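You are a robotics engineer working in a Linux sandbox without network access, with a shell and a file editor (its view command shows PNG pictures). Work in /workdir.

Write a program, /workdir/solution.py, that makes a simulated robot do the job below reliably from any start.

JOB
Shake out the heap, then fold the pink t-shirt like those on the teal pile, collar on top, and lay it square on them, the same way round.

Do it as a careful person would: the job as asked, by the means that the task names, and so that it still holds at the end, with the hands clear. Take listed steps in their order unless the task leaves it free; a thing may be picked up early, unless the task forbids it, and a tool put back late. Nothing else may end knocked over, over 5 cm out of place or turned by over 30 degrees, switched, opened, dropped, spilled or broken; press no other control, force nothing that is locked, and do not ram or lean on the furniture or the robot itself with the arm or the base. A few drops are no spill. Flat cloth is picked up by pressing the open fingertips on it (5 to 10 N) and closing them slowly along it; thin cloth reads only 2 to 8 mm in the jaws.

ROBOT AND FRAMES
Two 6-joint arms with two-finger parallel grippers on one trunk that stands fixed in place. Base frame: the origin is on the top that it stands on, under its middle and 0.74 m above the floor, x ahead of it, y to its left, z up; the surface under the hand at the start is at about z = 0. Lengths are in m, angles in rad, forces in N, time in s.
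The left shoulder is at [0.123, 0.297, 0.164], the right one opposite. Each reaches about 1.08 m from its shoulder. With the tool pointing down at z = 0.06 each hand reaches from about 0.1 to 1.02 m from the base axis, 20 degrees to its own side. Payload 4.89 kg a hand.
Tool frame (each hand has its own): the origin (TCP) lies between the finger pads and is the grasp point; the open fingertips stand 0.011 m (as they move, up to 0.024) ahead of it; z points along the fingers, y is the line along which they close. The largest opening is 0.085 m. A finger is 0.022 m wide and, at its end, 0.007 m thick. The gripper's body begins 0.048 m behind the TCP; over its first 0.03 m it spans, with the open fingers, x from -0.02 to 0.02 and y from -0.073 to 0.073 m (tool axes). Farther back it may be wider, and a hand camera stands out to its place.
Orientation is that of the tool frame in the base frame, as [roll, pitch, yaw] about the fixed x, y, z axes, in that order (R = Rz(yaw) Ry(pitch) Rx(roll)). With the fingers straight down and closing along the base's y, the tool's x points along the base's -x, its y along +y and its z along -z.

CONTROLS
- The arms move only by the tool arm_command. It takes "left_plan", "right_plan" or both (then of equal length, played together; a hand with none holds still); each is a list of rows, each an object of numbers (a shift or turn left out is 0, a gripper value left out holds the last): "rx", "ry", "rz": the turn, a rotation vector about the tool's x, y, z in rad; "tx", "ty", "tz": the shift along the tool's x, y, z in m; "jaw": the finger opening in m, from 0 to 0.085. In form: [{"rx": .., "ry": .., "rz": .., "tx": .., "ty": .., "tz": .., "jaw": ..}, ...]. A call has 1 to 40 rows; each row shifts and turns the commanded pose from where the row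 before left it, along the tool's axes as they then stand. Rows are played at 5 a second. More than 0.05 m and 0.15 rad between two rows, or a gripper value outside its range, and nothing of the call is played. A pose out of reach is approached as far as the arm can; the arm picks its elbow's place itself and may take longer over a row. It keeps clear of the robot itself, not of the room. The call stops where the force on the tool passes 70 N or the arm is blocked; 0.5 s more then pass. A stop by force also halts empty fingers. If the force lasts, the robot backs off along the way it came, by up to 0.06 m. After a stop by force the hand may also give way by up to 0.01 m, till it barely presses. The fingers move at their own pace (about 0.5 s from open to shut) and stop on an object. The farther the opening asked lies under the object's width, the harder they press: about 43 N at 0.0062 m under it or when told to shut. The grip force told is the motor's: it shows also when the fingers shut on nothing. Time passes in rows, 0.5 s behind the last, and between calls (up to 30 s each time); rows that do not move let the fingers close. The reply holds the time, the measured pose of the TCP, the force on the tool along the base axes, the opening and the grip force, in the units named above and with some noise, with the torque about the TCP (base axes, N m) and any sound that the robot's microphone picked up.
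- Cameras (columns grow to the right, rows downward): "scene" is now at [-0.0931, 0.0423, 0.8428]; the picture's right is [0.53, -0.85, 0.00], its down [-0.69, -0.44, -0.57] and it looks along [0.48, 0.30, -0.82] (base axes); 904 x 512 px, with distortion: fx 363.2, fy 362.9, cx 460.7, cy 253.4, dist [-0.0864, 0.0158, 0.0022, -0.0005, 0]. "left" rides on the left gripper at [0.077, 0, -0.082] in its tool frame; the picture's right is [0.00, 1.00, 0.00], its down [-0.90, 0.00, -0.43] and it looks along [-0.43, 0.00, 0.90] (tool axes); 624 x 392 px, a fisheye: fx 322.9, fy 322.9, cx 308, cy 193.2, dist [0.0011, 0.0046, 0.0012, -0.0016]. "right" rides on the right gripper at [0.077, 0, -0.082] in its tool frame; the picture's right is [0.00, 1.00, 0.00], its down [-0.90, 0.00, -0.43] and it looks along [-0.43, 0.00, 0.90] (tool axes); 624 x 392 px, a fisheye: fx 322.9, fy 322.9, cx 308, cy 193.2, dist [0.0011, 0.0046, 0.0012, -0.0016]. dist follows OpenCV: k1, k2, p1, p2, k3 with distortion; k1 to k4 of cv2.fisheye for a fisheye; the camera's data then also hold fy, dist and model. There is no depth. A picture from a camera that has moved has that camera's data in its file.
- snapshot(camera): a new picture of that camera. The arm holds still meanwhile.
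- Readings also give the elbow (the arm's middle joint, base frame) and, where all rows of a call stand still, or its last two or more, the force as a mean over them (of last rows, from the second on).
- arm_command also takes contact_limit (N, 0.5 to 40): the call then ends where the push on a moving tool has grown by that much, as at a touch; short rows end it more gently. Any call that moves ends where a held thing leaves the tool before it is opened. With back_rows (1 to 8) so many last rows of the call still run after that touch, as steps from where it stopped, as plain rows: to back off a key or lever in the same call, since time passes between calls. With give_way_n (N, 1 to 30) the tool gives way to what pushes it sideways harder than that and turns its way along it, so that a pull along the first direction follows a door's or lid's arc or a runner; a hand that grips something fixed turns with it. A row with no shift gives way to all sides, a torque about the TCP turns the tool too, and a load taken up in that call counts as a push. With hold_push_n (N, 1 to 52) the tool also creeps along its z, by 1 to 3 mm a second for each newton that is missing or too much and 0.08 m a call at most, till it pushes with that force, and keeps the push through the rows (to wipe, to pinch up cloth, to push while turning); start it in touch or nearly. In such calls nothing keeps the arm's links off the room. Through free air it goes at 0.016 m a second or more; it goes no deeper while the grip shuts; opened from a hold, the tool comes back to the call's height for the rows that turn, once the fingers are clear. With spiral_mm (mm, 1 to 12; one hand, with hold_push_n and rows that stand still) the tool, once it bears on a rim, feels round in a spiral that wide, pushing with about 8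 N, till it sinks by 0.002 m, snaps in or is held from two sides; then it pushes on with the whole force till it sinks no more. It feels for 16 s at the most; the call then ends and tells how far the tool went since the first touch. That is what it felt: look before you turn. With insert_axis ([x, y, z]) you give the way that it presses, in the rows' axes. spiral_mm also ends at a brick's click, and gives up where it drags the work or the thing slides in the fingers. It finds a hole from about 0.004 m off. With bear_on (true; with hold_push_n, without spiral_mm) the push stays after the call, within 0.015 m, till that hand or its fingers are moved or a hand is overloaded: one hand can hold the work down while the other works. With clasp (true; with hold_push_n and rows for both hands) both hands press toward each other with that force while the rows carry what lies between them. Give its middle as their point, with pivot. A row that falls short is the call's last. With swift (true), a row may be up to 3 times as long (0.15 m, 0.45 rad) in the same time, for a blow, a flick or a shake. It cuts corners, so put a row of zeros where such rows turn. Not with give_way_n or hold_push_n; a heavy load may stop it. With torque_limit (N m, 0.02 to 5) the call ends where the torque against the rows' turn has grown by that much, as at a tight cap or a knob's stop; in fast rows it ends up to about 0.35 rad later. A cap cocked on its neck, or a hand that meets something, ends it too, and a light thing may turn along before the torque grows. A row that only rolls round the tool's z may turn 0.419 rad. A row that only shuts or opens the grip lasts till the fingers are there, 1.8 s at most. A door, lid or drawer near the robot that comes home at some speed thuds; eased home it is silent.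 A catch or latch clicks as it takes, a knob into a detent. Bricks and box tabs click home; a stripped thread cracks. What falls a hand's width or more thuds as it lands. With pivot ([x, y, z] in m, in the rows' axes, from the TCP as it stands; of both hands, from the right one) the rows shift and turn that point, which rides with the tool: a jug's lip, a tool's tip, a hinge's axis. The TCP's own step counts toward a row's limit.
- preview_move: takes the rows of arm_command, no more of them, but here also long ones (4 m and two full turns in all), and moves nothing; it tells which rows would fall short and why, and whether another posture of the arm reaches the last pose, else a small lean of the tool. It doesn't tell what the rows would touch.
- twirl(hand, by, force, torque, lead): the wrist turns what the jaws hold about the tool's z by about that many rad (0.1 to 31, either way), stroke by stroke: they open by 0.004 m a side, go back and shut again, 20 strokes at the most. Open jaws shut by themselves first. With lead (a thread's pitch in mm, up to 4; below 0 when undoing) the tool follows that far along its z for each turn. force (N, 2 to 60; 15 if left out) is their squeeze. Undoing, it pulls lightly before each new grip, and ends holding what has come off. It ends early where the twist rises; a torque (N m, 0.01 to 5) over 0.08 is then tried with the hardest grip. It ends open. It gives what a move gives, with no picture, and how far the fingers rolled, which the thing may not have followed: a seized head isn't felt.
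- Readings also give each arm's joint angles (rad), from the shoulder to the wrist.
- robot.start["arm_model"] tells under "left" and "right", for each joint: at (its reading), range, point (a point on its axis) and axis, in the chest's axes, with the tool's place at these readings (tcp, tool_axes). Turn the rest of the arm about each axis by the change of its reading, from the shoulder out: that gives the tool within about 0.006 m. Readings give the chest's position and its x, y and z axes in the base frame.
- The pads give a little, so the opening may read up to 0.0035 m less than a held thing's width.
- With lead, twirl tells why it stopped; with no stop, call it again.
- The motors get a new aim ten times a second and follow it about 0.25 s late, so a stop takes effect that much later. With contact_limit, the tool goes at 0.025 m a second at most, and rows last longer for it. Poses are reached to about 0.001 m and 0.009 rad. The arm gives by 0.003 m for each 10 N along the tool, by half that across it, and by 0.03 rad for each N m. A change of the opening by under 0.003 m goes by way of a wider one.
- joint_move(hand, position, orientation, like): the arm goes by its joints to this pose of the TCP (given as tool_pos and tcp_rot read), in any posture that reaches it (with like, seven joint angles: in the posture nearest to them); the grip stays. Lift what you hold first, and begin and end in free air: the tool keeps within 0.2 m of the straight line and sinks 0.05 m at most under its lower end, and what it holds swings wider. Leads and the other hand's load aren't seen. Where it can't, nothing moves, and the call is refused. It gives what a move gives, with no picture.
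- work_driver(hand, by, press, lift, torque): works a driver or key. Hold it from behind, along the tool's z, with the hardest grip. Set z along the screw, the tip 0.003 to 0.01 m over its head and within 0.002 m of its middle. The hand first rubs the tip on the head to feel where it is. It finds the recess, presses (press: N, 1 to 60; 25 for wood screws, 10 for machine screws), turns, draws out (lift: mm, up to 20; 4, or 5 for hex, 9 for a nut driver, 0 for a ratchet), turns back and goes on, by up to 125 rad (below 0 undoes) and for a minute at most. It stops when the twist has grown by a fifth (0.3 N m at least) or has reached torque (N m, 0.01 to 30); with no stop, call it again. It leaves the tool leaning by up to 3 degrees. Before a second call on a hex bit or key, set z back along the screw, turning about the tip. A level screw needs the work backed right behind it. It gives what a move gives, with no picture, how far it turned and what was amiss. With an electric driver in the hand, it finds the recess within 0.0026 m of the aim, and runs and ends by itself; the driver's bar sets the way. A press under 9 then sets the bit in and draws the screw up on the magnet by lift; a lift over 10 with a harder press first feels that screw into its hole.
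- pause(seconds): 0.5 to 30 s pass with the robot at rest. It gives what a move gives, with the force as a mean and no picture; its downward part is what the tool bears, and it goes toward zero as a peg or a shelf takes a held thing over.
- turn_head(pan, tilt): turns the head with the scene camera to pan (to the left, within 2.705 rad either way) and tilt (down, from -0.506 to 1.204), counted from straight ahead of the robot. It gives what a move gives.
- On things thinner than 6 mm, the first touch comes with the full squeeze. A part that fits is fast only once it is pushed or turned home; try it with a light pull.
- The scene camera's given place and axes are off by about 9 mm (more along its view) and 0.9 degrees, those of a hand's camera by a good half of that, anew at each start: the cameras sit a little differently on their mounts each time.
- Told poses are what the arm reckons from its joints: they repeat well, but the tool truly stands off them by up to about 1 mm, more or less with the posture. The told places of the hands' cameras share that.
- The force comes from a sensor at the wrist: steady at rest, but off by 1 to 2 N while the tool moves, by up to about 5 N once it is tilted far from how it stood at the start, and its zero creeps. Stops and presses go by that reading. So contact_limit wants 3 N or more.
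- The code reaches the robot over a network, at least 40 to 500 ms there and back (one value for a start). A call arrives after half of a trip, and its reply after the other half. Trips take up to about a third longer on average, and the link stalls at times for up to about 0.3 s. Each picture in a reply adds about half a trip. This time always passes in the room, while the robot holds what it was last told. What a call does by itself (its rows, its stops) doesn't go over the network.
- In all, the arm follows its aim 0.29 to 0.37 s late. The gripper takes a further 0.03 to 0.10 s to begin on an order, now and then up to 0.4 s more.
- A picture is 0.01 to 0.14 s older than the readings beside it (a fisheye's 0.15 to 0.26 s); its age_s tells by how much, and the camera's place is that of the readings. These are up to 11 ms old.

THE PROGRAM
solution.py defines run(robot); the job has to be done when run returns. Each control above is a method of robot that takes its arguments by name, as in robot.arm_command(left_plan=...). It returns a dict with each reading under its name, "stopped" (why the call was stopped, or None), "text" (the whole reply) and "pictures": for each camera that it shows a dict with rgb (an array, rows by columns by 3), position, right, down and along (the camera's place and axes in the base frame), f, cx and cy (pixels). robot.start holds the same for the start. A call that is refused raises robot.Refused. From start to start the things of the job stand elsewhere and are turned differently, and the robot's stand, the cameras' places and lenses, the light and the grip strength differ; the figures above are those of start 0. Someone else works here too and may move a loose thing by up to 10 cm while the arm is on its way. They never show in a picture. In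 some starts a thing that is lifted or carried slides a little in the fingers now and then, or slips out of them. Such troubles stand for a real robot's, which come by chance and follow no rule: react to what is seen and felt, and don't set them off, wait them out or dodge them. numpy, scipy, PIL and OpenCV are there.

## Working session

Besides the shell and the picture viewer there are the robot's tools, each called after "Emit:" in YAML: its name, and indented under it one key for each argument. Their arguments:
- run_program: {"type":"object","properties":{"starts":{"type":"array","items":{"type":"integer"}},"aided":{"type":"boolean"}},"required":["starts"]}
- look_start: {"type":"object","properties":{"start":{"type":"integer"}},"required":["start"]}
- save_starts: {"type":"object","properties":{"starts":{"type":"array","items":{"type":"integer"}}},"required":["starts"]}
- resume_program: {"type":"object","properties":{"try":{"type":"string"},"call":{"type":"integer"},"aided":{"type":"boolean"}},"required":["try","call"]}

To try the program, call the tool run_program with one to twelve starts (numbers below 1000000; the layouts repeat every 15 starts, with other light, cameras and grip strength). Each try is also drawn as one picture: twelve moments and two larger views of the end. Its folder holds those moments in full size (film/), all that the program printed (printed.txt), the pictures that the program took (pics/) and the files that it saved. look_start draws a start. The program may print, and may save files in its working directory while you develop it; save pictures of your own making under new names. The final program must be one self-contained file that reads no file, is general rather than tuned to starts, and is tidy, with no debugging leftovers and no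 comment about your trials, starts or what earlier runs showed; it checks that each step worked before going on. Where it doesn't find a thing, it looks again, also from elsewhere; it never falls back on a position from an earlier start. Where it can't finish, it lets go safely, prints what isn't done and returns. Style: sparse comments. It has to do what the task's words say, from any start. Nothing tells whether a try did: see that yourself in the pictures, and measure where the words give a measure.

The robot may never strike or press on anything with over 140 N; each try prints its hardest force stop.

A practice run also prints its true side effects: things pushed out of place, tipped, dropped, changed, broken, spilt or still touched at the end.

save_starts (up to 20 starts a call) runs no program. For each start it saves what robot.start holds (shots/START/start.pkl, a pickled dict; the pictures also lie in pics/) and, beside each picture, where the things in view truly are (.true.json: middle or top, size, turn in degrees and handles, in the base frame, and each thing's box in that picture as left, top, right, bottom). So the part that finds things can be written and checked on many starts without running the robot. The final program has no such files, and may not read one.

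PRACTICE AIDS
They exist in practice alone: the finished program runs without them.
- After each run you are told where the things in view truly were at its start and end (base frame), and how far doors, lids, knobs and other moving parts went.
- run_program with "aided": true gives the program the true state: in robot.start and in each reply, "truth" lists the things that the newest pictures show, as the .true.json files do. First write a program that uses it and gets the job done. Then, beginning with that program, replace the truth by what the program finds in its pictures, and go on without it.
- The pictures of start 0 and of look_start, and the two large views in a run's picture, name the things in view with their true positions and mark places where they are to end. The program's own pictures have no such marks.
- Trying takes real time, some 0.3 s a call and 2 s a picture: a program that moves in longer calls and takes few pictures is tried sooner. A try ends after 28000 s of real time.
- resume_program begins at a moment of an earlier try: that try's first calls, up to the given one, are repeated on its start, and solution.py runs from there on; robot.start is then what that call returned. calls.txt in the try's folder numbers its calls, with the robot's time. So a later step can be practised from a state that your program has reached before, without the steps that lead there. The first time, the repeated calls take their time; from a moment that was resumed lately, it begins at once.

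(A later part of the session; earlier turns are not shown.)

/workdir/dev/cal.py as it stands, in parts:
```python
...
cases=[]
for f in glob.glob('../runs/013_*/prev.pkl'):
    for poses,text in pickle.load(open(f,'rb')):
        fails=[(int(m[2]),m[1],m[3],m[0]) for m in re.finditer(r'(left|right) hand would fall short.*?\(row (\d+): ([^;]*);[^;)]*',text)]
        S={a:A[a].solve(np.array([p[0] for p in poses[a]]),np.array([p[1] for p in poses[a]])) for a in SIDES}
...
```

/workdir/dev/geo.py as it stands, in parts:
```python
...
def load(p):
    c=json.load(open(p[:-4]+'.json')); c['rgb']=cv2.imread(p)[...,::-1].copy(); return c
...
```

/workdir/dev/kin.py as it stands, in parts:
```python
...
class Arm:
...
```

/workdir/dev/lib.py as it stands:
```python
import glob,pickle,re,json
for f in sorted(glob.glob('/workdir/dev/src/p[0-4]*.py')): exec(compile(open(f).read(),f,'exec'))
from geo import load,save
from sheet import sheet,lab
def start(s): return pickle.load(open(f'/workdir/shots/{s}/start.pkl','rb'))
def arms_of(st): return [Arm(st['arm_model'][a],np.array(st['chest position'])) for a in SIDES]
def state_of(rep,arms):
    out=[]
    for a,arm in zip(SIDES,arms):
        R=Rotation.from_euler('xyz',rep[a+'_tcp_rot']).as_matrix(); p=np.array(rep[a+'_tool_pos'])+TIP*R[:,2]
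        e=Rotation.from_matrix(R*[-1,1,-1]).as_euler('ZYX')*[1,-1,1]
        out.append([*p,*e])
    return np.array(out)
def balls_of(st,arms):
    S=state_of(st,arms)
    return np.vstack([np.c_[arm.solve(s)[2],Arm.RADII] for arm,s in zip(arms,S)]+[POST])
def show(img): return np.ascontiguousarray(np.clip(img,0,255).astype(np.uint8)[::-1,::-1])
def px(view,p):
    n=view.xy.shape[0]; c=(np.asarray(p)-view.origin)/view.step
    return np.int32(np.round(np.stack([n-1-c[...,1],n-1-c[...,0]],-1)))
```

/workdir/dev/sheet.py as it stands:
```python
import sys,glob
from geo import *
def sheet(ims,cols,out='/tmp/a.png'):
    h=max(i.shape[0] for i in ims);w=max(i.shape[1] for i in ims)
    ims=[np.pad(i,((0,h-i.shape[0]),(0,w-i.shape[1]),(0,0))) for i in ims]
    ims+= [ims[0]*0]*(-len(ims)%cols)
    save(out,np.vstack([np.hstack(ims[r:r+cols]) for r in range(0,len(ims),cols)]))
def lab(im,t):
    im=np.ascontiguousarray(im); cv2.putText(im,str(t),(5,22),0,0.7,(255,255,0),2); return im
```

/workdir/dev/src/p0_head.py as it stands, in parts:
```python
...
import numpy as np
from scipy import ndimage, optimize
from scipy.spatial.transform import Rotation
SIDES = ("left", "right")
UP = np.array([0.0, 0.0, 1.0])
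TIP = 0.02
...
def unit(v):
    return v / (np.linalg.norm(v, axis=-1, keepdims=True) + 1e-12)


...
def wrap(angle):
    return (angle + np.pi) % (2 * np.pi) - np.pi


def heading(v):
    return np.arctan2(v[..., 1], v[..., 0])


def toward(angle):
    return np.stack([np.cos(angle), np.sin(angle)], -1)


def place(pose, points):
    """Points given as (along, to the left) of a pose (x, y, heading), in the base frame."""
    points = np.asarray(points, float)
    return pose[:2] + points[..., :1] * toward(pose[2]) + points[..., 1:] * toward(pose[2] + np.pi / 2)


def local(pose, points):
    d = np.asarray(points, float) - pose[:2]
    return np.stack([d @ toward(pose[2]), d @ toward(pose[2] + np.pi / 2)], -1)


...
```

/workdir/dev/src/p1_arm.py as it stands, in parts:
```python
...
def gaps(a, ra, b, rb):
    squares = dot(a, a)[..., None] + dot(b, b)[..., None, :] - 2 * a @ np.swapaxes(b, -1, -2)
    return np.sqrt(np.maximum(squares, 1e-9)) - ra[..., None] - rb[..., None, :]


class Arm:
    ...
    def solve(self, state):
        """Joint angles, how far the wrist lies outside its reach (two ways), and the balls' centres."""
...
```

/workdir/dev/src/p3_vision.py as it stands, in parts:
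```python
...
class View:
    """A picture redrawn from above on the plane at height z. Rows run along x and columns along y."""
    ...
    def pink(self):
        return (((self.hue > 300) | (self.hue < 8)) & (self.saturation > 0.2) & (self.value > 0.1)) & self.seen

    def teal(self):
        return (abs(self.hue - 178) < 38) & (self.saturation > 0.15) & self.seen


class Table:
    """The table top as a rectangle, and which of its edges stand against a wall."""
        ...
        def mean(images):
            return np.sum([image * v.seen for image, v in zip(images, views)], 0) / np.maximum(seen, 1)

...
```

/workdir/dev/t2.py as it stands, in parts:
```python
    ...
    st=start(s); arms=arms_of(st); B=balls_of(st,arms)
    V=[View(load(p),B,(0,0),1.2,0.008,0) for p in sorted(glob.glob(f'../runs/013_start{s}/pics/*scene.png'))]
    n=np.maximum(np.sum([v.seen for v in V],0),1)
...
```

```bash
cd /workdir/dev; cat > src/p2_plan.py <<'E'
# ---------------------------------------------------------------- planning

# The camera post as balls (x, y, z, radius).
POST = np.array([[0, 0, 0.04, 0.055], [0.02, 0, 0.1, 0.035], [-0.07, 0, 0.1, 0.04], [-0.16, 0, 0.84, 0.11]]
                + [[-0.16 * t, 0, 0.1 + 0.7 * t, 0.028] for t in np.linspace(0, 1, 12)])

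# How firmly each number of a hand's state is held to its aim.
FREE = np.array([0.3, 0.3, 0.5, 0.02, 0.05, 0.05])
LOOSE = np.array([2, 2, 2, 0.1, 0.1, 0.1])
CARRY = np.array([1, 1, 10, 0.1, 0.1, 0.1])
TRACK = np.array([100, 100, 100, 0.2, 0.15, 0.15])
NEAR = np.array([100, 100, 100, 0.5, 0.2, 0.3])
CORNER = np.array([100, 100, 100, 0.3, 0.3, 30])
CREASE = np.array([100, 100, 100, 1.5, 0.3, 30])
FIXED = np.full(6, 100.0)

Knot = namedtuple("Knot", "aim firm span floor hang sight")


def knot(aim, firm, span=0.0, floor=0.0, hang=0.0, sight=(0, 0, 0, 0)):
    """An aim for both hands. They stay span apart and above floor, cloth of length hang dangles from them,
    and sight is (x, y, left, right): the arms so marked keep out of the view down onto that point."""
    return Knot(np.array(aim, float), firm + np.zeros((2, 6)), span, floor + np.zeros(2), hang + np.zeros(2),
                np.array(sight, float))


class Route:
    """A chain of knots. After planning, states holds what the hands are to do at each of them."""

    def __init__(self, start):
        self.knots = [knot(start, FIXED, floor=-1)]
        self.states, self.cost, self.strain = None, np.inf, np.inf
        self.marks = {}

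    def to(self, aim, firm, way=None, mark=None, **limits):
        last, aim = self.knots[-1].aim, np.array(aim, float)
        change = aim - last
        count = int(max(np.linalg.norm(change[:, :3], axis=1).max() / 0.085, abs(change[:, 3:]).max() / 0.4)) + 1
        passing = {**limits, "sight": (0, 0, 0, 0)}
        self.knots += [knot(last + change * k / count, firm if way is None else way, **passing) for k in range(1, count)]
        self.knots.append(knot(aim, firm, **limits))
        self.marks[mark] = len(self.knots) - 1
        return self

    @property
    def end(self):
        return self.knots[-1].aim.copy()


class Planner:
    """Bends routes, as far as their firmness allows, till the arms clear each other and the room."""
    SMOOTH = np.array([1, 1, 1, 0.15, 0.3, 0.3])
    WEIGHT, ALLOWED = 30, 0.008

    def __init__(self, arms, table):
        self.arms, self.table = arms, table

    def strains(self, states, knots):
        """By how many metres each rule is broken; states are (..., knot, hand, 6)."""
        r, parts, bodies = Arm.RADII, [], []
        for i, arm in enumerate(self.arms):
            joints, beyond, balls = arm.solve(states[..., i, :])
            bodies.append(balls)
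            height, tip = balls[..., 2], states[..., i, :3]
            past = self.table.past(balls) + r[:, None]
            overhang = 0.04 + 0.3 * np.maximum(height - r - 0.2, 0) + 3 * np.maximum(height - r - 0.5, 0)
            overhang[..., :Arm.ELBOW] = 1
            cloth = tip[..., None, :] - UP * (knots.hang[:, i, None] * np.linspace(0.1, 1, 5))[..., None]
            cloth_room = np.where(knots.hang[:, i, None] > 0, 0.02, -1) + np.zeros(5)
            aside = np.linalg.norm(balls[..., :2] - knots.sight[:, None, :2], axis=-1) - r
            parts += [0.2 * (joints - arm.limits[:, 1]), 0.2 * (arm.limits[:, 0] - joints), beyond,
                      0.03 - gaps(balls[..., Arm.WRIST + 2:, :], r[Arm.WRIST + 2:], balls[..., :9, :], r[:9]).min(-1),
                      0.01 - gaps(balls[..., Arm.HAND:, :], r[Arm.HAND:], balls[..., 12:18, :], r[12:18]).min(-1),
                      0.015 - gaps(balls, r, POST[:, :3], POST[:, 3]).min(-1),
                      (past - np.where(self.table.walls, -0.03, overhang[..., None])).max(-1)[..., Arm.ROOT:],
                      np.delete(r + 0.025 - height, Arm.FINGERS, -1)[..., Arm.ROOT:],
                      (knots.floor[:, i] - tip[..., 2])[..., None],
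                      -gaps(cloth, cloth_room, balls[..., :9, :], r[:9]).min(-1),
                      knots.sight[:, 2 + i, None] * (0.36 - 0.42 * height - aside)[..., 3:]]
        between = 0.02 - gaps(bodies[0], r, bodies[1], r)
        apart = states[..., 0, :3] - states[..., 1, :3]
        off_span = (knots.span > 0)[:, None] * np.stack([np.linalg.norm(apart, axis=-1) - knots.span, apart[..., 2]], -1)
        return np.concatenate([np.maximum(np.concatenate(parts + [between.max(-1), between.max(-2)], -1), 0), off_span], -1)

    def relax(self, knots, chained, rounds):
        """Damped Gauss-Newton on all knots; unless chained, each is solved by itself."""
        knots = Knot(*map(np.array, zip(*knots)))
        count, aim, firm = len(knots.aim), knots.aim.reshape(-1, 12), knots.firm.reshape(-1, 12) ** 2
        smooth = np.tile(self.SMOOTH, 2) ** 2 * chained
        links = np.diff(np.eye(count if chained else 1), axis=0)
        links = links.T @ links
        probes = np.vstack([np.zeros(12), 1e-4 * np.eye(12)])[:, None]

        def strains(x):
            return self.WEIGHT * self.strains(x.reshape(x.shape[:-1] + (2, 6)), knots)

        def costs(x):
            each = (strains(x) ** 2).sum(-1) + (firm * (x - aim) ** 2).sum(-1)
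            each[..., 1:] += (smooth * np.diff(x, axis=-2) ** 2).sum(-1)
            return each

        x, shares = aim.copy(), np.array([1, 0.5, 0.2, 0.06, 0])[:, None, None]
        for _ in range(rounds):
            values = strains(x + probes)
            slopes = np.moveaxis((values[1:] - values[0]) / 1e-4, 0, 1)
            blocks = slopes @ slopes.transpose(0, 2, 1) + (firm + 0.01)[:, None] * np.eye(12)
            pull = (slopes @ values[0][..., None])[..., 0] + firm * (x - aim)
            if chained:
                matrix = linalg.block_diag(*blocks) + np.kron(links, np.diag(smooth))
                step = np.linalg.solve(matrix, (pull + links @ x * smooth).ravel()).reshape(-1, 12)
            else:
                step = np.linalg.solve(blocks, pull[..., None])[..., 0]
            size = abs(step * np.tile([3, 3, 3, 1, 1, 1], 2)).max(None if chained else 1, keepdims=True)
            tries = x - shares * step / np.maximum(size / 0.5, 1)
            each = costs(tries)
            best = np.full(count, each.sum(1).argmin()) if chained else each.argmin(0)
            x, cost = tries[best, np.arange(count)], each[best, np.arange(count)]
            if each[-1].sum() - cost.sum() < 1e-3 * cost.sum():
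                break
        return x.reshape(-1, 2, 6), cost, abs(strains(x)).max(-1) / self.WEIGHT

    def judge(self, groups):
        """A quick cost for each group of separate knots."""
        knots = [k for group in groups for k in group]
        cost = np.concatenate([self.relax(knots[k:k + 200], False, 10)[1] for k in range(0, len(knots), 200)])
        return np.add.reduceat(cost, np.cumsum([0] + [len(group) for group in groups[:-1]]))

    def plan(self, route):
        route.states, cost, strain = self.relax(route.knots, True, 40)
        jumps = max(abs(np.diff(arm.solve(route.states[:, i])[0], axis=0)).max() for i, arm in enumerate(self.arms))
        route.strain = (strain - np.where(np.arange(len(strain)) < 2, strain[0], 0)).max()
        route.cost = cost[1:].sum() if route.strain < self.ALLOWED and jumps < 1.5 else np.inf
        return route

    def facing(self, states):
        """The same states with each yaw counted from the way out from that arm's base, clear of the wrist's stop."""
        states = np.array(states, float)
        out = heading(states[..., :2] - [arm.base[:2] for arm in self.arms])
        states[..., 3] = out + wrap(states[..., 3] - out)
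        return states


E
sed -i 's/from scipy import ndimage, optimize/from scipy import linalg, ndimage, optimize/' src/p0_head.py
cat > t.py <<'E'
from lib import *
import collections
st=start(6); arms=arms_of(st)
class NT:
    walls=np.zeros(4,bool)
    def past(s,p): return np.full(p.shape[:-1]+(4,),-5.0)
P=Planner(arms,NT())
res=collections.defaultdict(list)
for f in glob.glob('../runs/013_*/prev.pkl'):
    for poses,text in pickle.load(open(f,'rb')):
        fails=[(int(m[2]),m[1],m[3],m[0]) for m in re.finditer(r'(left|right) hand would fall short.*?\(row (\d+): ([^;]*);[^;)]*',text)]
        S=np.array([[[*(p+TIP*R[:,2]),*(Rotation.from_matrix(R*[-1,1,-1]).as_euler('ZYX')*[1,-1,1])] for p,R,_ in poses[a]] for a in SIDES]).transpose(1,0,2)
        K=Knot(*map(np.array,zip(*[knot(s,FIXED,floor=-1) for s in S])))
        e=P.strains(S,K); m=e.max(1)
        if fails and min(fails)[0]>1:
            k=min(fails)[0]-1; res[min(fails)[2]].append(m[:k+1].max())
            if m[:k+1].max()<0.008: print(min(fails)[1:3],k,m[k].round(3),S[k,SIDES.index(min(fails)[1])].round(2),arms[SIDES.index(min(fails)[1])].solve(S[k,SIDES.index(min(fails)[1])])[0].round(2))
        elif not fails: res['ok'].append(m.max())
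for k,v in res.items(): print(k,len(v),np.percentile(v,[0,5,25,50,75,95]).round(3))
E
python3 t.py
```

```text
('right', "the arm would meet the robot's body") 9 0.0 [ 0.22 -0.42  0.17  0.76 -0.16  0.24] [-0.71 -0.78  2.4   1.36  1.7  -1.43]
('right', "the arm would meet the robot's body") 15 0.007 [ 0.31 -0.46  0.2   0.11  0.31  0.13] [-1.2  -0.96  2.41  1.39  1.24 -1.34]
('right', "the arm would meet the robot's body") 9 0.007 [ 0.2  -0.51  0.17 -0.2  -0.09  0.17] [-1.41 -0.86  2.41  1.35  1.6  -1.19]
('right', "the arm would meet the robot's body") 8 0.006 [ 0.24 -0.54  0.3   0.88 -0.1  -0.19] [-1.28 -0.97  2.21  1.45  1.55 -2.16]
('right', "the arm would meet the robot's body") 13 0.007 [ 0.12 -0.25  0.15 -1.08  0.07 -0.06] [ 0.5  -0.93  2.49  1.49  1.64  1.58]
('left', "the arm would meet the robot's body") 12 -0.0 [ 0.2   0.37  0.19 -0.53 -0.25 -0.07] [-0.38 -0.86  2.37  1.29  1.72 -0.88]
('left', "the arm would meet the robot's body") 15 -0.0 [ 0.21  0.39  0.16 -0.27 -0.25 -0.03] [-0.49 -0.84  2.44  1.39  1.72 -0.75]
('right', "the arm would meet the robot's body") 29 0.0 [ 0.21 -0.36  0.18  0.56 -0.14 -0.05] [-0.28 -0.96  2.43  1.41  1.7  -0.84]
('right', "the arm would meet the robot's body") 7 0.007 [ 0.23 -0.5   0.27  0.7   0.02 -0.04] [-1.28 -0.98  2.23  1.27  1.53 -1.99]
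('right', 'the arm would meet the other arm') 28 0.005 [ 0.08 -0.01  0.25  0.27 -0.1  -0.37] [1.26 0.02 1.7  1.35 1.69 1.  ]
('left', "the arm would meet the robot's body") 17 -0.0 [ 0.2   0.35  0.15 -1.1  -0.24 -0.22] [-0.17 -0.75  2.44  1.42  1.73 -1.23]
('left', "the arm would meet the robot's body") 12 0.007 [0.15 0.34 0.2  1.   0.25 0.23] [ 0.28 -0.92  2.39  1.31  1.87  1.34]
('left', "the arm would meet the robot's body") 13 0.002 [ 0.23  0.37  0.18 -0.72 -0.03  0.03] [-0.47 -1.02  2.45  1.44  1.61 -1.2 ]
('right', "the arm would meet the robot's body") 28 0.007 [ 0.04 -0.12  0.11 -0.4  -0.32  0.4 ] [ 0.64 -1.06  2.77  1.92  1.11  1.15]
('right', "the arm would meet the robot's body") 27 0.007 [ 0.18 -0.42  0.18  1.45 -0.35  0.2 ] [-0.34 -0.95  2.47  1.4   1.95 -1.74]
('right', "the arm would meet the robot's body") 7 0.007 [ 0.27 -0.49  0.27 -0.19  0.16  0.01] [-1.2  -0.97  2.24  1.35  1.43 -1.  ]
('right', "the arm would meet the robot's body") 4 0.007 [ 0.29 -0.48  0.29  0.13  0.25  0.01] [-1.25 -0.97  2.19  1.26  1.32 -1.38]
the arm would meet the other arm 208 [0.005 0.025 0.035 0.042 0.057 0.07 ]
ok 501 [0.    0.    0.    0.    0.03  0.077]
the arm would meet the robot's body 284 [0.    0.007 0.021 0.032 0.044 0.072]
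the arm can't take that pose from this posture 63 [0.053 0.053 0.055 0.06  0.066 0.092]
joint 3 at its end (1 is at the shoulder) 14 [0.029 0.029 0.031 0.034 0.05  0.09 ]
joint 6 at its end (1 is at the shoulder) 8 [0.024 0.025 0.028 0.033 0.038 0.051]
joint 1 at its end (1 is at the shoulder) 1 [0.072 0.072 0.072 0.072 0.072 0.072]
```

```bash
cd /workdir/dev; cat >> lib.py <<'E'
def planner_of(s):
    t=Table.__new__(Table); t.__dict__=pickle.load(open('/workdir/dev/tables.pkl','rb'))[s]
    return Planner(arms_of(start(s)),t)
PILES={5:(-0.02,-0.19,0),8:(0.02,-0.19,0),1:(0.11,-0.225,-0.35),0:(0.11,-0.15,-0.2),10:(0.035,-0.175,-0.2),2:(0.055,-0.2,0),3:(0.16,-0.21,-0.1),4:(0.1,-0.21,0),
 7:(0.337,-0.007,np.radians(221-360)),11:(0.263,0.037,np.radians(195-360)),12:(0.274,0.032,np.radians(238-360)),14:(0.267,0.057,np.radians(211-360))}
E
cat > t.py <<'E'
from lib import *
import time
np.set_printoptions(precision=2,suppress=True,linewidth=200)
for s in (5,8,10,1,0,2,7,12):
    P=planner_of(s); pile=np.array(PILES[s])
    for off in (0,0.05,0.1):
      for flip in itertools.product((0,1),repeat=2):
        def st(a,z):
            sg=1 if s not in(7,11,12,14) else -1
            pts=place(pile,[[a+off,0.07*sg],[a+off,-0.07*sg]]); inward=heading(pts[::-1]-pts)
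            return P.facing(np.c_[pts,[z,z],inward+np.pi*np.array(flip),[0,0],[0,0]])
        path=[st(0.3,0.33),st(0.12,0.29),st(0.0,0.17),st(-0.10,0.06)]
        for k in range(1,4): path[k][:,3]=path[k-1][:,3]+wrap(path[k][:,3]-path[k-1][:,3])
        r=Route(path[0]); r.knots[0]=knot(path[0],TRACK)
        for p in path[1:]: r.to(p,TRACK,hang=0.22 if p[0,2]>0.2 else p[0,2]-0.05)
        t0=time.time(); P.plan(r)
        if flip==(0,0) or r.cost<np.inf: print(s,off,flip,round(r.cost,3),round(r.strain,3),round(time.time()-t0,2),r.states[-1,:,3:].ravel(),abs(r.states[:,:,4:]).max().round(2))
      if r.cost<np.inf: break
E
OMP_NUM_THREADS=1 python3 t.py
```

```text
5 0 (0, 0) 0.127 0.001 0.07 [-1.56 -0.25  0.06  1.59  0.15 -0.17] 0.3
5 0.05 (0, 0) 0.104 0.001 0.15 [-1.69 -0.29  0.21  1.62  0.15 -0.27] 0.34
5 0.05 (1, 0) 0.169 0.001 0.09 [ 0.93  0.37 -0.05  1.77  0.12 -0.3 ] 0.37
5 0.1 (0, 0) 0.275 0.003 0.05 [-1.09 -0.26 -0.17  2.61 -0.13 -0.09] 0.45
5 0.1 (0, 1) 0.198 0.003 0.09 [-0.66 -0.22 -0.33 -1.19  0.06  0.18] 0.33
5 0.1 (1, 1) 0.319 0.007 0.06 [ 1.69 -0.11  0.38 -1.46  0.    0.1 ] 0.38
8 0 (0, 0) 0.11 0.001 0.07 [-1.66 -0.27  0.19  1.64  0.14 -0.21] 0.27
8 0.05 (0, 0) 0.286 0.005 0.08 [-1.15 -0.29 -0.21  2.65 -0.1  -0.09] 0.37
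8 0.05 (0, 1) 0.194 0.001 0.08 [-0.69 -0.24 -0.36 -1.16  0.01  0.09] 0.38
8 0.05 (1, 0) 0.134 0.001 0.09 [ 1.54 -0.34  0.32  1.55 -0.26 -0.2 ] 0.57
8 0.05 (1, 1) 0.244 0.003 0.1 [ 1.7  -0.1   0.42 -1.51 -0.01  0.1 ] 0.42
10 0 (0, 0) inf 0.022 0.1 [-1.01  0.41  0.12  1.38 -0.07 -0.05] 0.41
10 0.05 (0, 0) 0.091 0.001 0.04 [-2.05  0.14 -0.23  1.37 -0.16 -0.13] 0.23
10 0.05 (0, 1) 0.165 0.005 0.05 [-2.05  0.14 -0.24 -1.47 -0.07 -0.02] 0.32
10 0.05 (1, 0) 0.158 0.003 0.1 [ 1.27 -0.23  0.18  1.4  -0.04 -0.19] 0.35
10 0.1 (0, 0) 0.115 0.0 0.1 [-1.77  0.05 -0.08  2.11 -0.25 -0.27] 0.27
10 0.1 (1, 0) 0.195 0.005 0.06 [ 1.39 -0.22  0.04  1.7  -0.26 -0.34] 0.36
1 0 (0, 0) inf 0.075 0.09 [-1.91  0.22 -0.04  1.98 -0.34 -0.06] 0.78
1 0 (1, 0) 0.243 0.003 0.19 [ 1.21 -0.53 -0.05  1.38 -0.32 -0.2 ] 0.79
1 0.05 (0, 0) 0.212 0.004 0.12 [-2.01  0.24  0.2   2.16 -0.33  0.04] 0.49
1 0.05 (0, 1) 0.313 0.007 0.09 [-1.85  0.48  0.29 -1.78  0.11  0.2 ] 0.68
1 0.05 (1, 1) 0.428 0.008 0.09 [ 0.93 -0.5  -0.53 -1.84  0.27  0.07] 0.73
0 0 (0, 0) 0.112 0.003 0.07 [-1.52 -0.52 -0.35  1.37 -0.03 -0.04] 0.52
0 0.05 (0, 0) 0.079 0.001 0.07 [-1.76 -0.04 -0.1   1.38 -0.12 -0.1 ] 0.12
0 0.05 (0, 1) 0.102 0.0 0.04 [-1.71  0.12 -0.28 -1.79 -0.04  0.16] 0.34
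0 0.05 (1, 0) 0.098 0.0 0.03 [ 1.52 -0.12  0.26  1.41 -0.07 -0.18] 0.33
0 0.05 (1, 1) 0.312 0.005 0.03 [ 1.66 -0.09 -0.07 -1.45  0.02  0.28] 0.58
2 0 (0, 0) 0.307 0.004 0.07 [-1.58 -0.22  0.35  2.73 -0.12 -0.09] 0.35
2 0 (0, 1) 0.226 0.002 0.08 [-1.55 -0.21  0.35 -0.59  0.09  0.11] 0.35
2 0 (1, 0) 0.236 0.002 0.12 [ 0.96  0.38 -0.16  2.55 -0.22 -0.31] 0.38
2 0.05 (0, 0) 0.1 0.001 0.11 [-1.61  0.08 -0.28  1.91 -0.46 -0.05] 0.46
2 0.05 (0, 1) 0.124 0.001 0.1 [-1.88  0.22 -0.25 -1.54  0.05  0.21] 0.33
2 0.05 (1, 0) 0.228 0.004 0.08 [ 1.43 -0.53  0.18  1.47 -0.81  0.55] 0.81
2 0.1 (0, 0) inf 0.021 0.12 [-1.57  0.01 -0.07  2.37 -0.35 -0.11] 0.35
2 0.1 (0, 1) 0.12 0.0 0.1 [-1.78  0.48 -0.11 -1.43  0.3   0.04] 0.54
7 0 (0, 0) 0.183 0.003 0.05 [-0.85  0.01  0.19  2.29 -0.12  0.06] 1.16
7 0 (0, 1) 0.14 0.002 0.06 [-0.84  0.08  0.21 -0.88 -0.1  -0.14] 1.16
7 0.05 (0, 0) 0.304 0.001 0.1 [-0.85  0.02  0.01  2.29  0.03  0.15] 1.64
7 0.05 (0, 1) 0.323 0.0 0.09 [-0.85  0.13  0.01 -0.88 -0.12 -0.16] 1.61
7 0.1 (0, 0) 0.222 0.0 0.08 [-0.86 -0.   -0.01  2.29 -0.07  0.2 ] 1.65
7 0.1 (0, 1) 0.24 0.001 0.06 [-0.85  0.13  0.   -0.88 -0.1  -0.22] 1.6
12 0 (0, 0) 0.15 0.002 0.04 [-0.56  0.02 -0.01  2.58 -0.01  0.09] 0.86
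12 0 (0, 1) 0.133 0.0 0.04 [-0.56  0.11  0.01 -0.57 -0.15 -0.08] 0.84
12 0.05 (0, 0) 0.241 0.001 0.1 [-0.56 -0.02 -0.01  2.59  0.05  0.1 ] 0.96
12 0.05 (0, 1) 0.255 0.001 0.06 [-0.56  0.11  0.01 -0.57 -0.15 -0.11] 0.91
12 0.05 (1, 0) 0.228 0.001 0.1 [-3.67 -0.11 -0.05  2.58  0.15  0.13] 0.9
12 0.05 (1, 1) 0.423 0.003 0.08 [-3.4  -0.    0.22 -0.27 -0.07  0.  ] 0.96
```

```bash
cd /workdir/dev; ls ../runs/005_start6/pics ../runs/006_start6/pics ../runs/004_start0/pics | grep png | tr '\n' ' '; cat > t.py <<'E'
from lib import *
ims=[]
for p,c in [(sorted(glob.glob('../runs/005_start6/pics/*left.png'))[-1],(0.42,0.13)),(sorted(glob.glob('../runs/006_start6/pics/*left.png'))[0],(0.43,0.0)),(sorted(glob.glob('../runs/006_start6/pics/*right.png'))[0],(0.43,0.0)),(sorted(glob.glob('../runs/004_start0/pics/*left.png'))[-1],(0.42,0.12)),(sorted(glob.glob('../runs/004_start4/pics/*left.png'))[-1],(0.42,0.12))]:
    v=View(load(p),[],c,0.3,0.001); im=show(v.rgb)
    for g in box((c[0]-0.25,c[0]+0.25),(c[1]-0.25,c[1]+0.25),11): cv2.circle(im,tuple(px(v,g)),1,(0,0,255),-1)
    ims.append(lab(im,p[8:]))
v=View(load('../runs/011_start6/pics/120_right.png'),[],(0.14,-0.2),0.15,0.0005,0.04); im=show(v.rgb)
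for g in box((0.04,0.24),(-0.3,-0.1),5): cv2.circle(im,tuple(px(v,g)),1,(0,0,255),-1)
sheet(ims+[im],3)
E
python3 t.py
```

```text
000_left.png 000_right.png 000_scene.png 012_scene.png 016_scene.png 018_scene.png 024_scene.png 025_left.png 026_right.png 029_left.png 036_scene.png 039_scene.png 046_scene.png 047_left.png 048_right.png 051_right.png 058_scene.png 060_scene.png 062_scene.png 070_scene.png 071_left.png 072_right.png 073_scene.png 078_scene.png 081_scene.png 082_left.png 083_right.png 084_scene.png 089_scene.png 092_scene.png 093_left.png 094_right.png 
```

View /tmp/a.png

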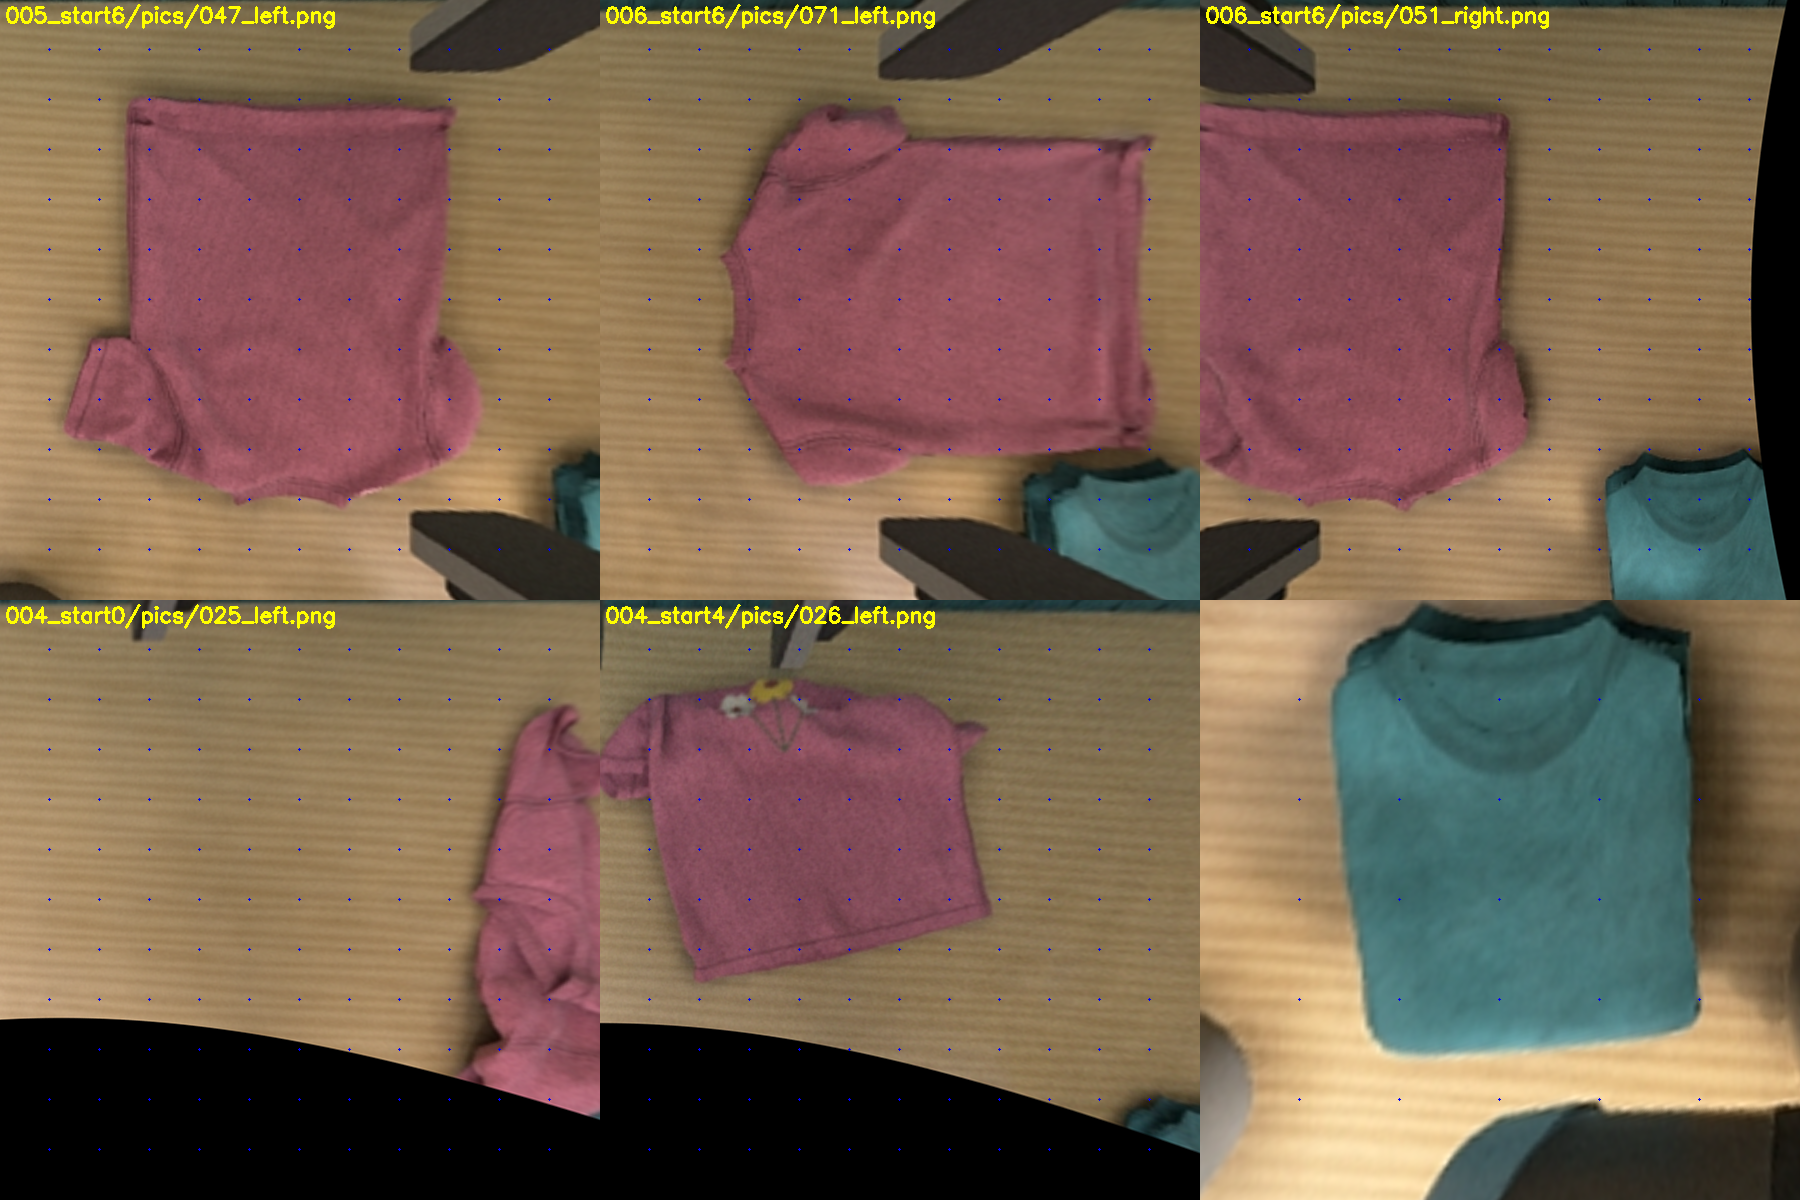

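```bash
cd /workdir/dev; cat > src/p4_cloth.py <<'E'
# ---------------------------------------------------------------- shapes

def mirrored(half):
    half = np.array(half, float)
    return np.vstack([half, half[::-1] * [1, -1]])


def along_line(corners, step=0.012):
    return np.vstack([np.linspace(a, b, int(np.linalg.norm(b - a) / step) + 1, endpoint=False)
                      for a, b in zip(corners[:-1], corners[1:])] + [corners[-1:]])


# A shirt's pose lies midway between the collar's two peaks and heads out of the collar.
LENGTH, HALF_WIDTH = 0.425, 0.154
SHIRT = mirrored([(-0.017, 0.02), (0, 0.054), (-0.034, 0.111), (-0.075, 0.222), (-0.168, 0.196),
                  (-0.172, HALF_WIDTH), (-LENGTH, HALF_WIDTH)])
NECKLINE = along_line(mirrored([(-0.017, 0.02), (0, 0.054), (-0.016, 0.08)])[[2, 1, 0, 5, 4, 3]], 0.006)
SHOULDERS = mirrored(along_line(np.array([(-0.02, 0.087), (-0.034, 0.111), (-0.042, 0.135)])))
FLANKS = mirrored(along_line(np.array([(-0.21, HALF_WIDTH), (0.04 - LENGTH, HALF_WIDTH)])))
HEM = along_line(np.array([(0.005 - LENGTH, 0.13), (0.005 - LENGTH, -0.13)]))
FOLDED = mirrored([(-0.012, 0.02), (0, 0.05), (-0.024, 0.088), (-0.208, 0.087), (-0.217, 0.075)])
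PILE_TOP = 0.04


class Patch:
    """One connected area in a view."""

    def __init__(self, view, mask):
        self.view, self.plain = view, mask
        self.mask = ndimage.binary_fill_holes(ndimage.binary_closing(mask, iterations=2) | mask)
        self.area = self.mask.sum() * view.step ** 2
        self.centre = view.xy[self.mask].mean(0)
        outline = max(cv2.findContours(self.mask.astype(np.uint8), cv2.RETR_EXTERNAL, cv2.CHAIN_APPROX_NONE)[0], key=len)
        self.outline = view.xy[outline[:, 0, 1], outline[:, 0, 0]]
        inner, outer = ndimage.distance_transform_edt(self.mask), ndimage.distance_transform_edt(~self.mask)
        self.distance = (np.where(self.mask, 0.5 - inner, outer - 0.5) * view.step).astype(np.float32)
        hidden = ~ndimage.binary_erosion(view.seen, iterations=2)
        self.cut = hidden[outline[:, 0, 1], outline[:, 0, 0]].mean()

    @classmethod
    def find(cls, view, mask, least=0.004, most=0.3):
        labels = ndimage.label(ndimage.binary_opening(mask, iterations=1))[0]
        areas = np.bincount(labels.ravel())[1:] * view.step ** 2
        areas[areas > most] = 0
        return cls(view, labels == areas.argmax() + 1) if len(areas) and areas.max() > least else None

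    def outside(self, points):
        return self.view.at(self.distance, points)

    def fit(self, points, pose, weights=1.0):
        """The pose near the given one that brings these points onto the outline."""
        return optimize.least_squares(lambda p: weights * self.outside(place(p, points)), pose, loss="soft_l1",
                                      f_scale=0.004, x_scale=[1, 1, 5], diff_step=None, max_nfev=40).x

    def misfit(self, points, pose):
        return np.sqrt(np.mean(self.outside(place(pose, points)) ** 2))

    def inset(self, point, depth):
        """From a corner, a little way into the cloth."""
        near = self.mask & (np.linalg.norm(self.view.xy - point, axis=-1) < 0.045)
        return point + depth * unit((self.view.xy[near].mean(0) if near.any() else self.centre) - point)

    def corners(self):
        """The outline's jutting points and how much of a small disc round each is cloth."""
        size = int(0.03 / self.view.step)
        disc = cv2.getStructuringElement(cv2.MORPH_ELLIPSE, (2 * size + 1,) * 2).astype(np.float32)
        share = self.view.at(cv2.filter2D(self.mask.astype(np.float32), -1, disc / disc.sum()), self.outline)
        picked = []
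        for k in np.argsort(share):
            if share[k] < 0.43 or len(picked) < 3:
                if all(np.linalg.norm(self.outline[k] - self.outline[j]) > 0.045 for j in picked):
                    picked.append(k)
        return self.outline[picked], share[picked]

    def edges(self, pose, along, width=0.012):
        """The left and right edge at these distances along a pose."""
        points = local(pose, self.outline)
        bands = [points[abs(points[:, 0] - a) < width, 1] for a in np.atleast_1d(along)]
        return np.array([(band.max(), band.min()) if len(band) else (0, 0) for band in bands]).T


def shirt_pose(cloth):
    """The best pose of a spread shirt, and by how much its worst part misses, in units of what is allowed."""
    points = np.vstack([NECKLINE, SHOULDERS, FLANKS, HEM])
    weights = np.repeat([1.5, 1, 1, 0.4], [len(NECKLINE), len(SHOULDERS), len(FLANKS), len(HEM)])
    found = []
    for turn in np.arange(0, 2 * np.pi, np.pi / 6):
        pose = cloth.fit(points, np.r_[cloth.centre + 0.21 * toward(turn), turn], weights)
        stray = max(-cv2.pointPolygonTest(SHIRT.astype(np.float32), p, True) for p in local(pose, cloth.outline[::4]))
        found.append((max(cloth.misfit(NECKLINE, pose) / 0.007, cloth.misfit(SHOULDERS, pose) / 0.014,
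                          cloth.misfit(FLANKS, pose) / 0.011, cloth.misfit(HEM, pose) / 0.03, stray / 0.035), pose))
    return min(found, key=lambda f: f[0])[::-1]


def hem_poses(cloth):
    """Shirt poses whose hem and lower flanks follow the outline, each with its misfit and its two corners."""
    points = np.vstack([HEM, FLANKS[FLANKS[:, 0] < -0.28]])
    corners, found = cloth.corners()[0], []
    for a, b in itertools.permutations(corners, 2):
        turn = heading(a - b) - np.pi / 2
        if 0.23 < np.linalg.norm(a - b) < 0.35 and (cloth.centre - a) @ toward(turn) > 0.06:
            pose = cloth.fit(points, np.r_[(a + b) / 2 + LENGTH * toward(turn), turn])
            ends = place(pose, [(-LENGTH, HALF_WIDTH), (-LENGTH, -HALF_WIDTH)])
            off = np.linalg.norm(ends - [a, b], axis=1).mean()
            found.append((cloth.misfit(points, pose) + 0.2 * off, pose, np.array([a, b])))
    return sorted(found, key=lambda f: f[0])


def shows_print(cloth, pose):
    """Whether the flowers of the shirt's front show on its chest."""
    a, b = np.moveaxis(local(pose, cloth.view.xy), -1, 0)
    chest = (a > -0.21) & (a < -0.06) & (abs(b) < 0.07) & (cloth.distance < -0.002)
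    return (chest & ~cloth.plain).sum() * cloth.view.step ** 2 > 1.5e-4


def pile_pose(pile):
    """The pose of the top shirt of the pile, and its misfit."""
    points = along_line(np.vstack([FOLDED, FOLDED[:1]]), 0.006)
    grey = np.log(pile.view.rgb.sum(-1) + 1)
    lines = np.abs(ndimage.gaussian_laplace(grey, 0.003 / pile.view.step))
    arc = toward(np.linspace(0.65, 1.35, 15) * np.pi)
    neck = np.vstack([arc * [r, 0.05] for r in np.linspace(0.03, 0.075, 8)])
    found = []
    for turn in np.arange(0, 2 * np.pi, np.pi / 4):
        pose = pile.fit(points, np.r_[pile.centre + 0.112 * toward(turn), turn])
        here, opposite = (pile.view.at(lines, place(pose, p)).mean() for p in (neck, -neck - [0.217, 0]))
        found.append((pile.misfit(points, pose) - 0.001 * np.clip(np.log(here / opposite), -1, 1), pose))
    return min(found, key=lambda f: f[0])[::-1]


E
cat > t.py <<'E'
from lib import *
import time
ims=[]
for p,c in [(sorted(glob.glob('../runs/005_start6/pics/*left.png'))[-1],(0.42,0.13)),(sorted(glob.glob('../runs/006_start6/pics/*left.png'))[0],(0.43,0.0)),(sorted(glob.glob('../runs/004_start4/pics/*left.png'))[-1],(0.42,0.2)),(sorted(glob.glob('../runs/004_start6/pics/*left.png'))[-1],(0.42,0.12))]:
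    v=View(load(p),[],c,0.33); im=show(v.rgb); t0=time.time()
    cl=Patch.find(v,v.pink()); pose,e=shirt_pose(cl); H=hem_poses(cl)
    print(p,pose,e,[round(h[0],4) for h in H],cl.area,cl.cut,shows_print(cl,H[0][1]) if H else None,time.time()-t0)
    cv2.polylines(im,[px(v,place(pose,SHIRT))],True,(0,255,0),1)
    for q in cl.corners()[0]: cv2.circle(im,tuple(px(v,q)),4,(0,0,255),1)
    if H: cv2.polylines(im,[px(v,H[0][2])],True,(255,255,0),1)
    ims.append(lab(im,round(e,2)))
for s in (0,1,2,3,4,5,7,8,10,11,12,14):
    st=start(s); arms=arms_of(st); B=balls_of(st,arms)
    c=load(sorted(glob.glob(f'../runs/013_start{s}/pics/*scene.png'))[3])
    v=View(c,B,PILES[s][:2],0.2,0.001,PILE_TOP); im=show(v.rgb); pl=Patch.find(v,v.teal(),0.02,0.07); pose,e=pile_pose(pl)
    print(s,place(pose,[-0.1085,0]).round(3),np.degrees(pose[2]).round(),round(e,4),pl.cut)
    cv2.polylines(im,[px(v,place(pose,FOLDED))],True,(255,0,0),1); ims.append(lab(im,s))
sheet(ims,4)
E
python3 t.py
```

```text
../runs/005_start6/pics/047_left.png [0.20939157 0.14151976 3.14148063] 0.7158171 [np.float64(0.006), np.float64(0.0221), np.float64(0.0251), np.float64(0.0308), np.float64(0.0308)] 0.1292535 0.0 False 0.1573021411895752
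../runs/006_start6/pics/071_left.png [0.4198511  0.17604157 1.6144774 ] 0.46350273 [np.float64(0.0054), np.float64(0.0218), np.float64(0.0222), np.float64(0.0292), np.float64(0.0309), np.float64(0.0319), np.float64(0.0351)] 0.12998925 0.0 False 0.16721057891845703
../runs/004_start4/pics/026_left.png [0.52086511 0.03801017 4.86509328] 2.629756 [np.float64(0.0042), np.float64(0.0265), np.float64(0.0267), np.float64(0.0334), np.float64(0.0339), np.float64(0.0344)] 0.0842445 0.0 False 0.1651146411895752
../runs/004_start6/pics/027_left.png [0.55135859 0.15064825 4.83987662] 2.6927528 [np.float64(0.0192), np.float64(0.0379), np.float64(0.0447)] 0.07913475 0.18679950186799502 False 0.13777685165405273
0 [ 0.124 -0.15 ] -10.0 0.0013 0.0
1 [ 0.1   -0.226] 339.0 0.0051 0.1368421052631579
2 [ 0.057 -0.193] 1.0 0.0045 0.11510791366906475
3 [ 0.159 -0.2  ] -11.0 0.0016 0.0
4 [ 0.094 -0.216] 2.0 0.0053 0.07748538011695906
5 [-0.033 -0.173] 3.0 0.0034 0.07280219780219781
7 [ 0.307 -0.007] 220.0 0.0023 0.0
8 [ 0.01  -0.177] 360.0 0.0022 0.1392757660167131
10 [ 0.029 -0.161] 349.0 0.0011 0.020114942528735632
11 [0.259 0.046] 195.0 0.0038 0.0
12 [0.265 0.028] 236.0 0.002 0.0
14 [0.264 0.069] 212.0 0.003 0.0
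```

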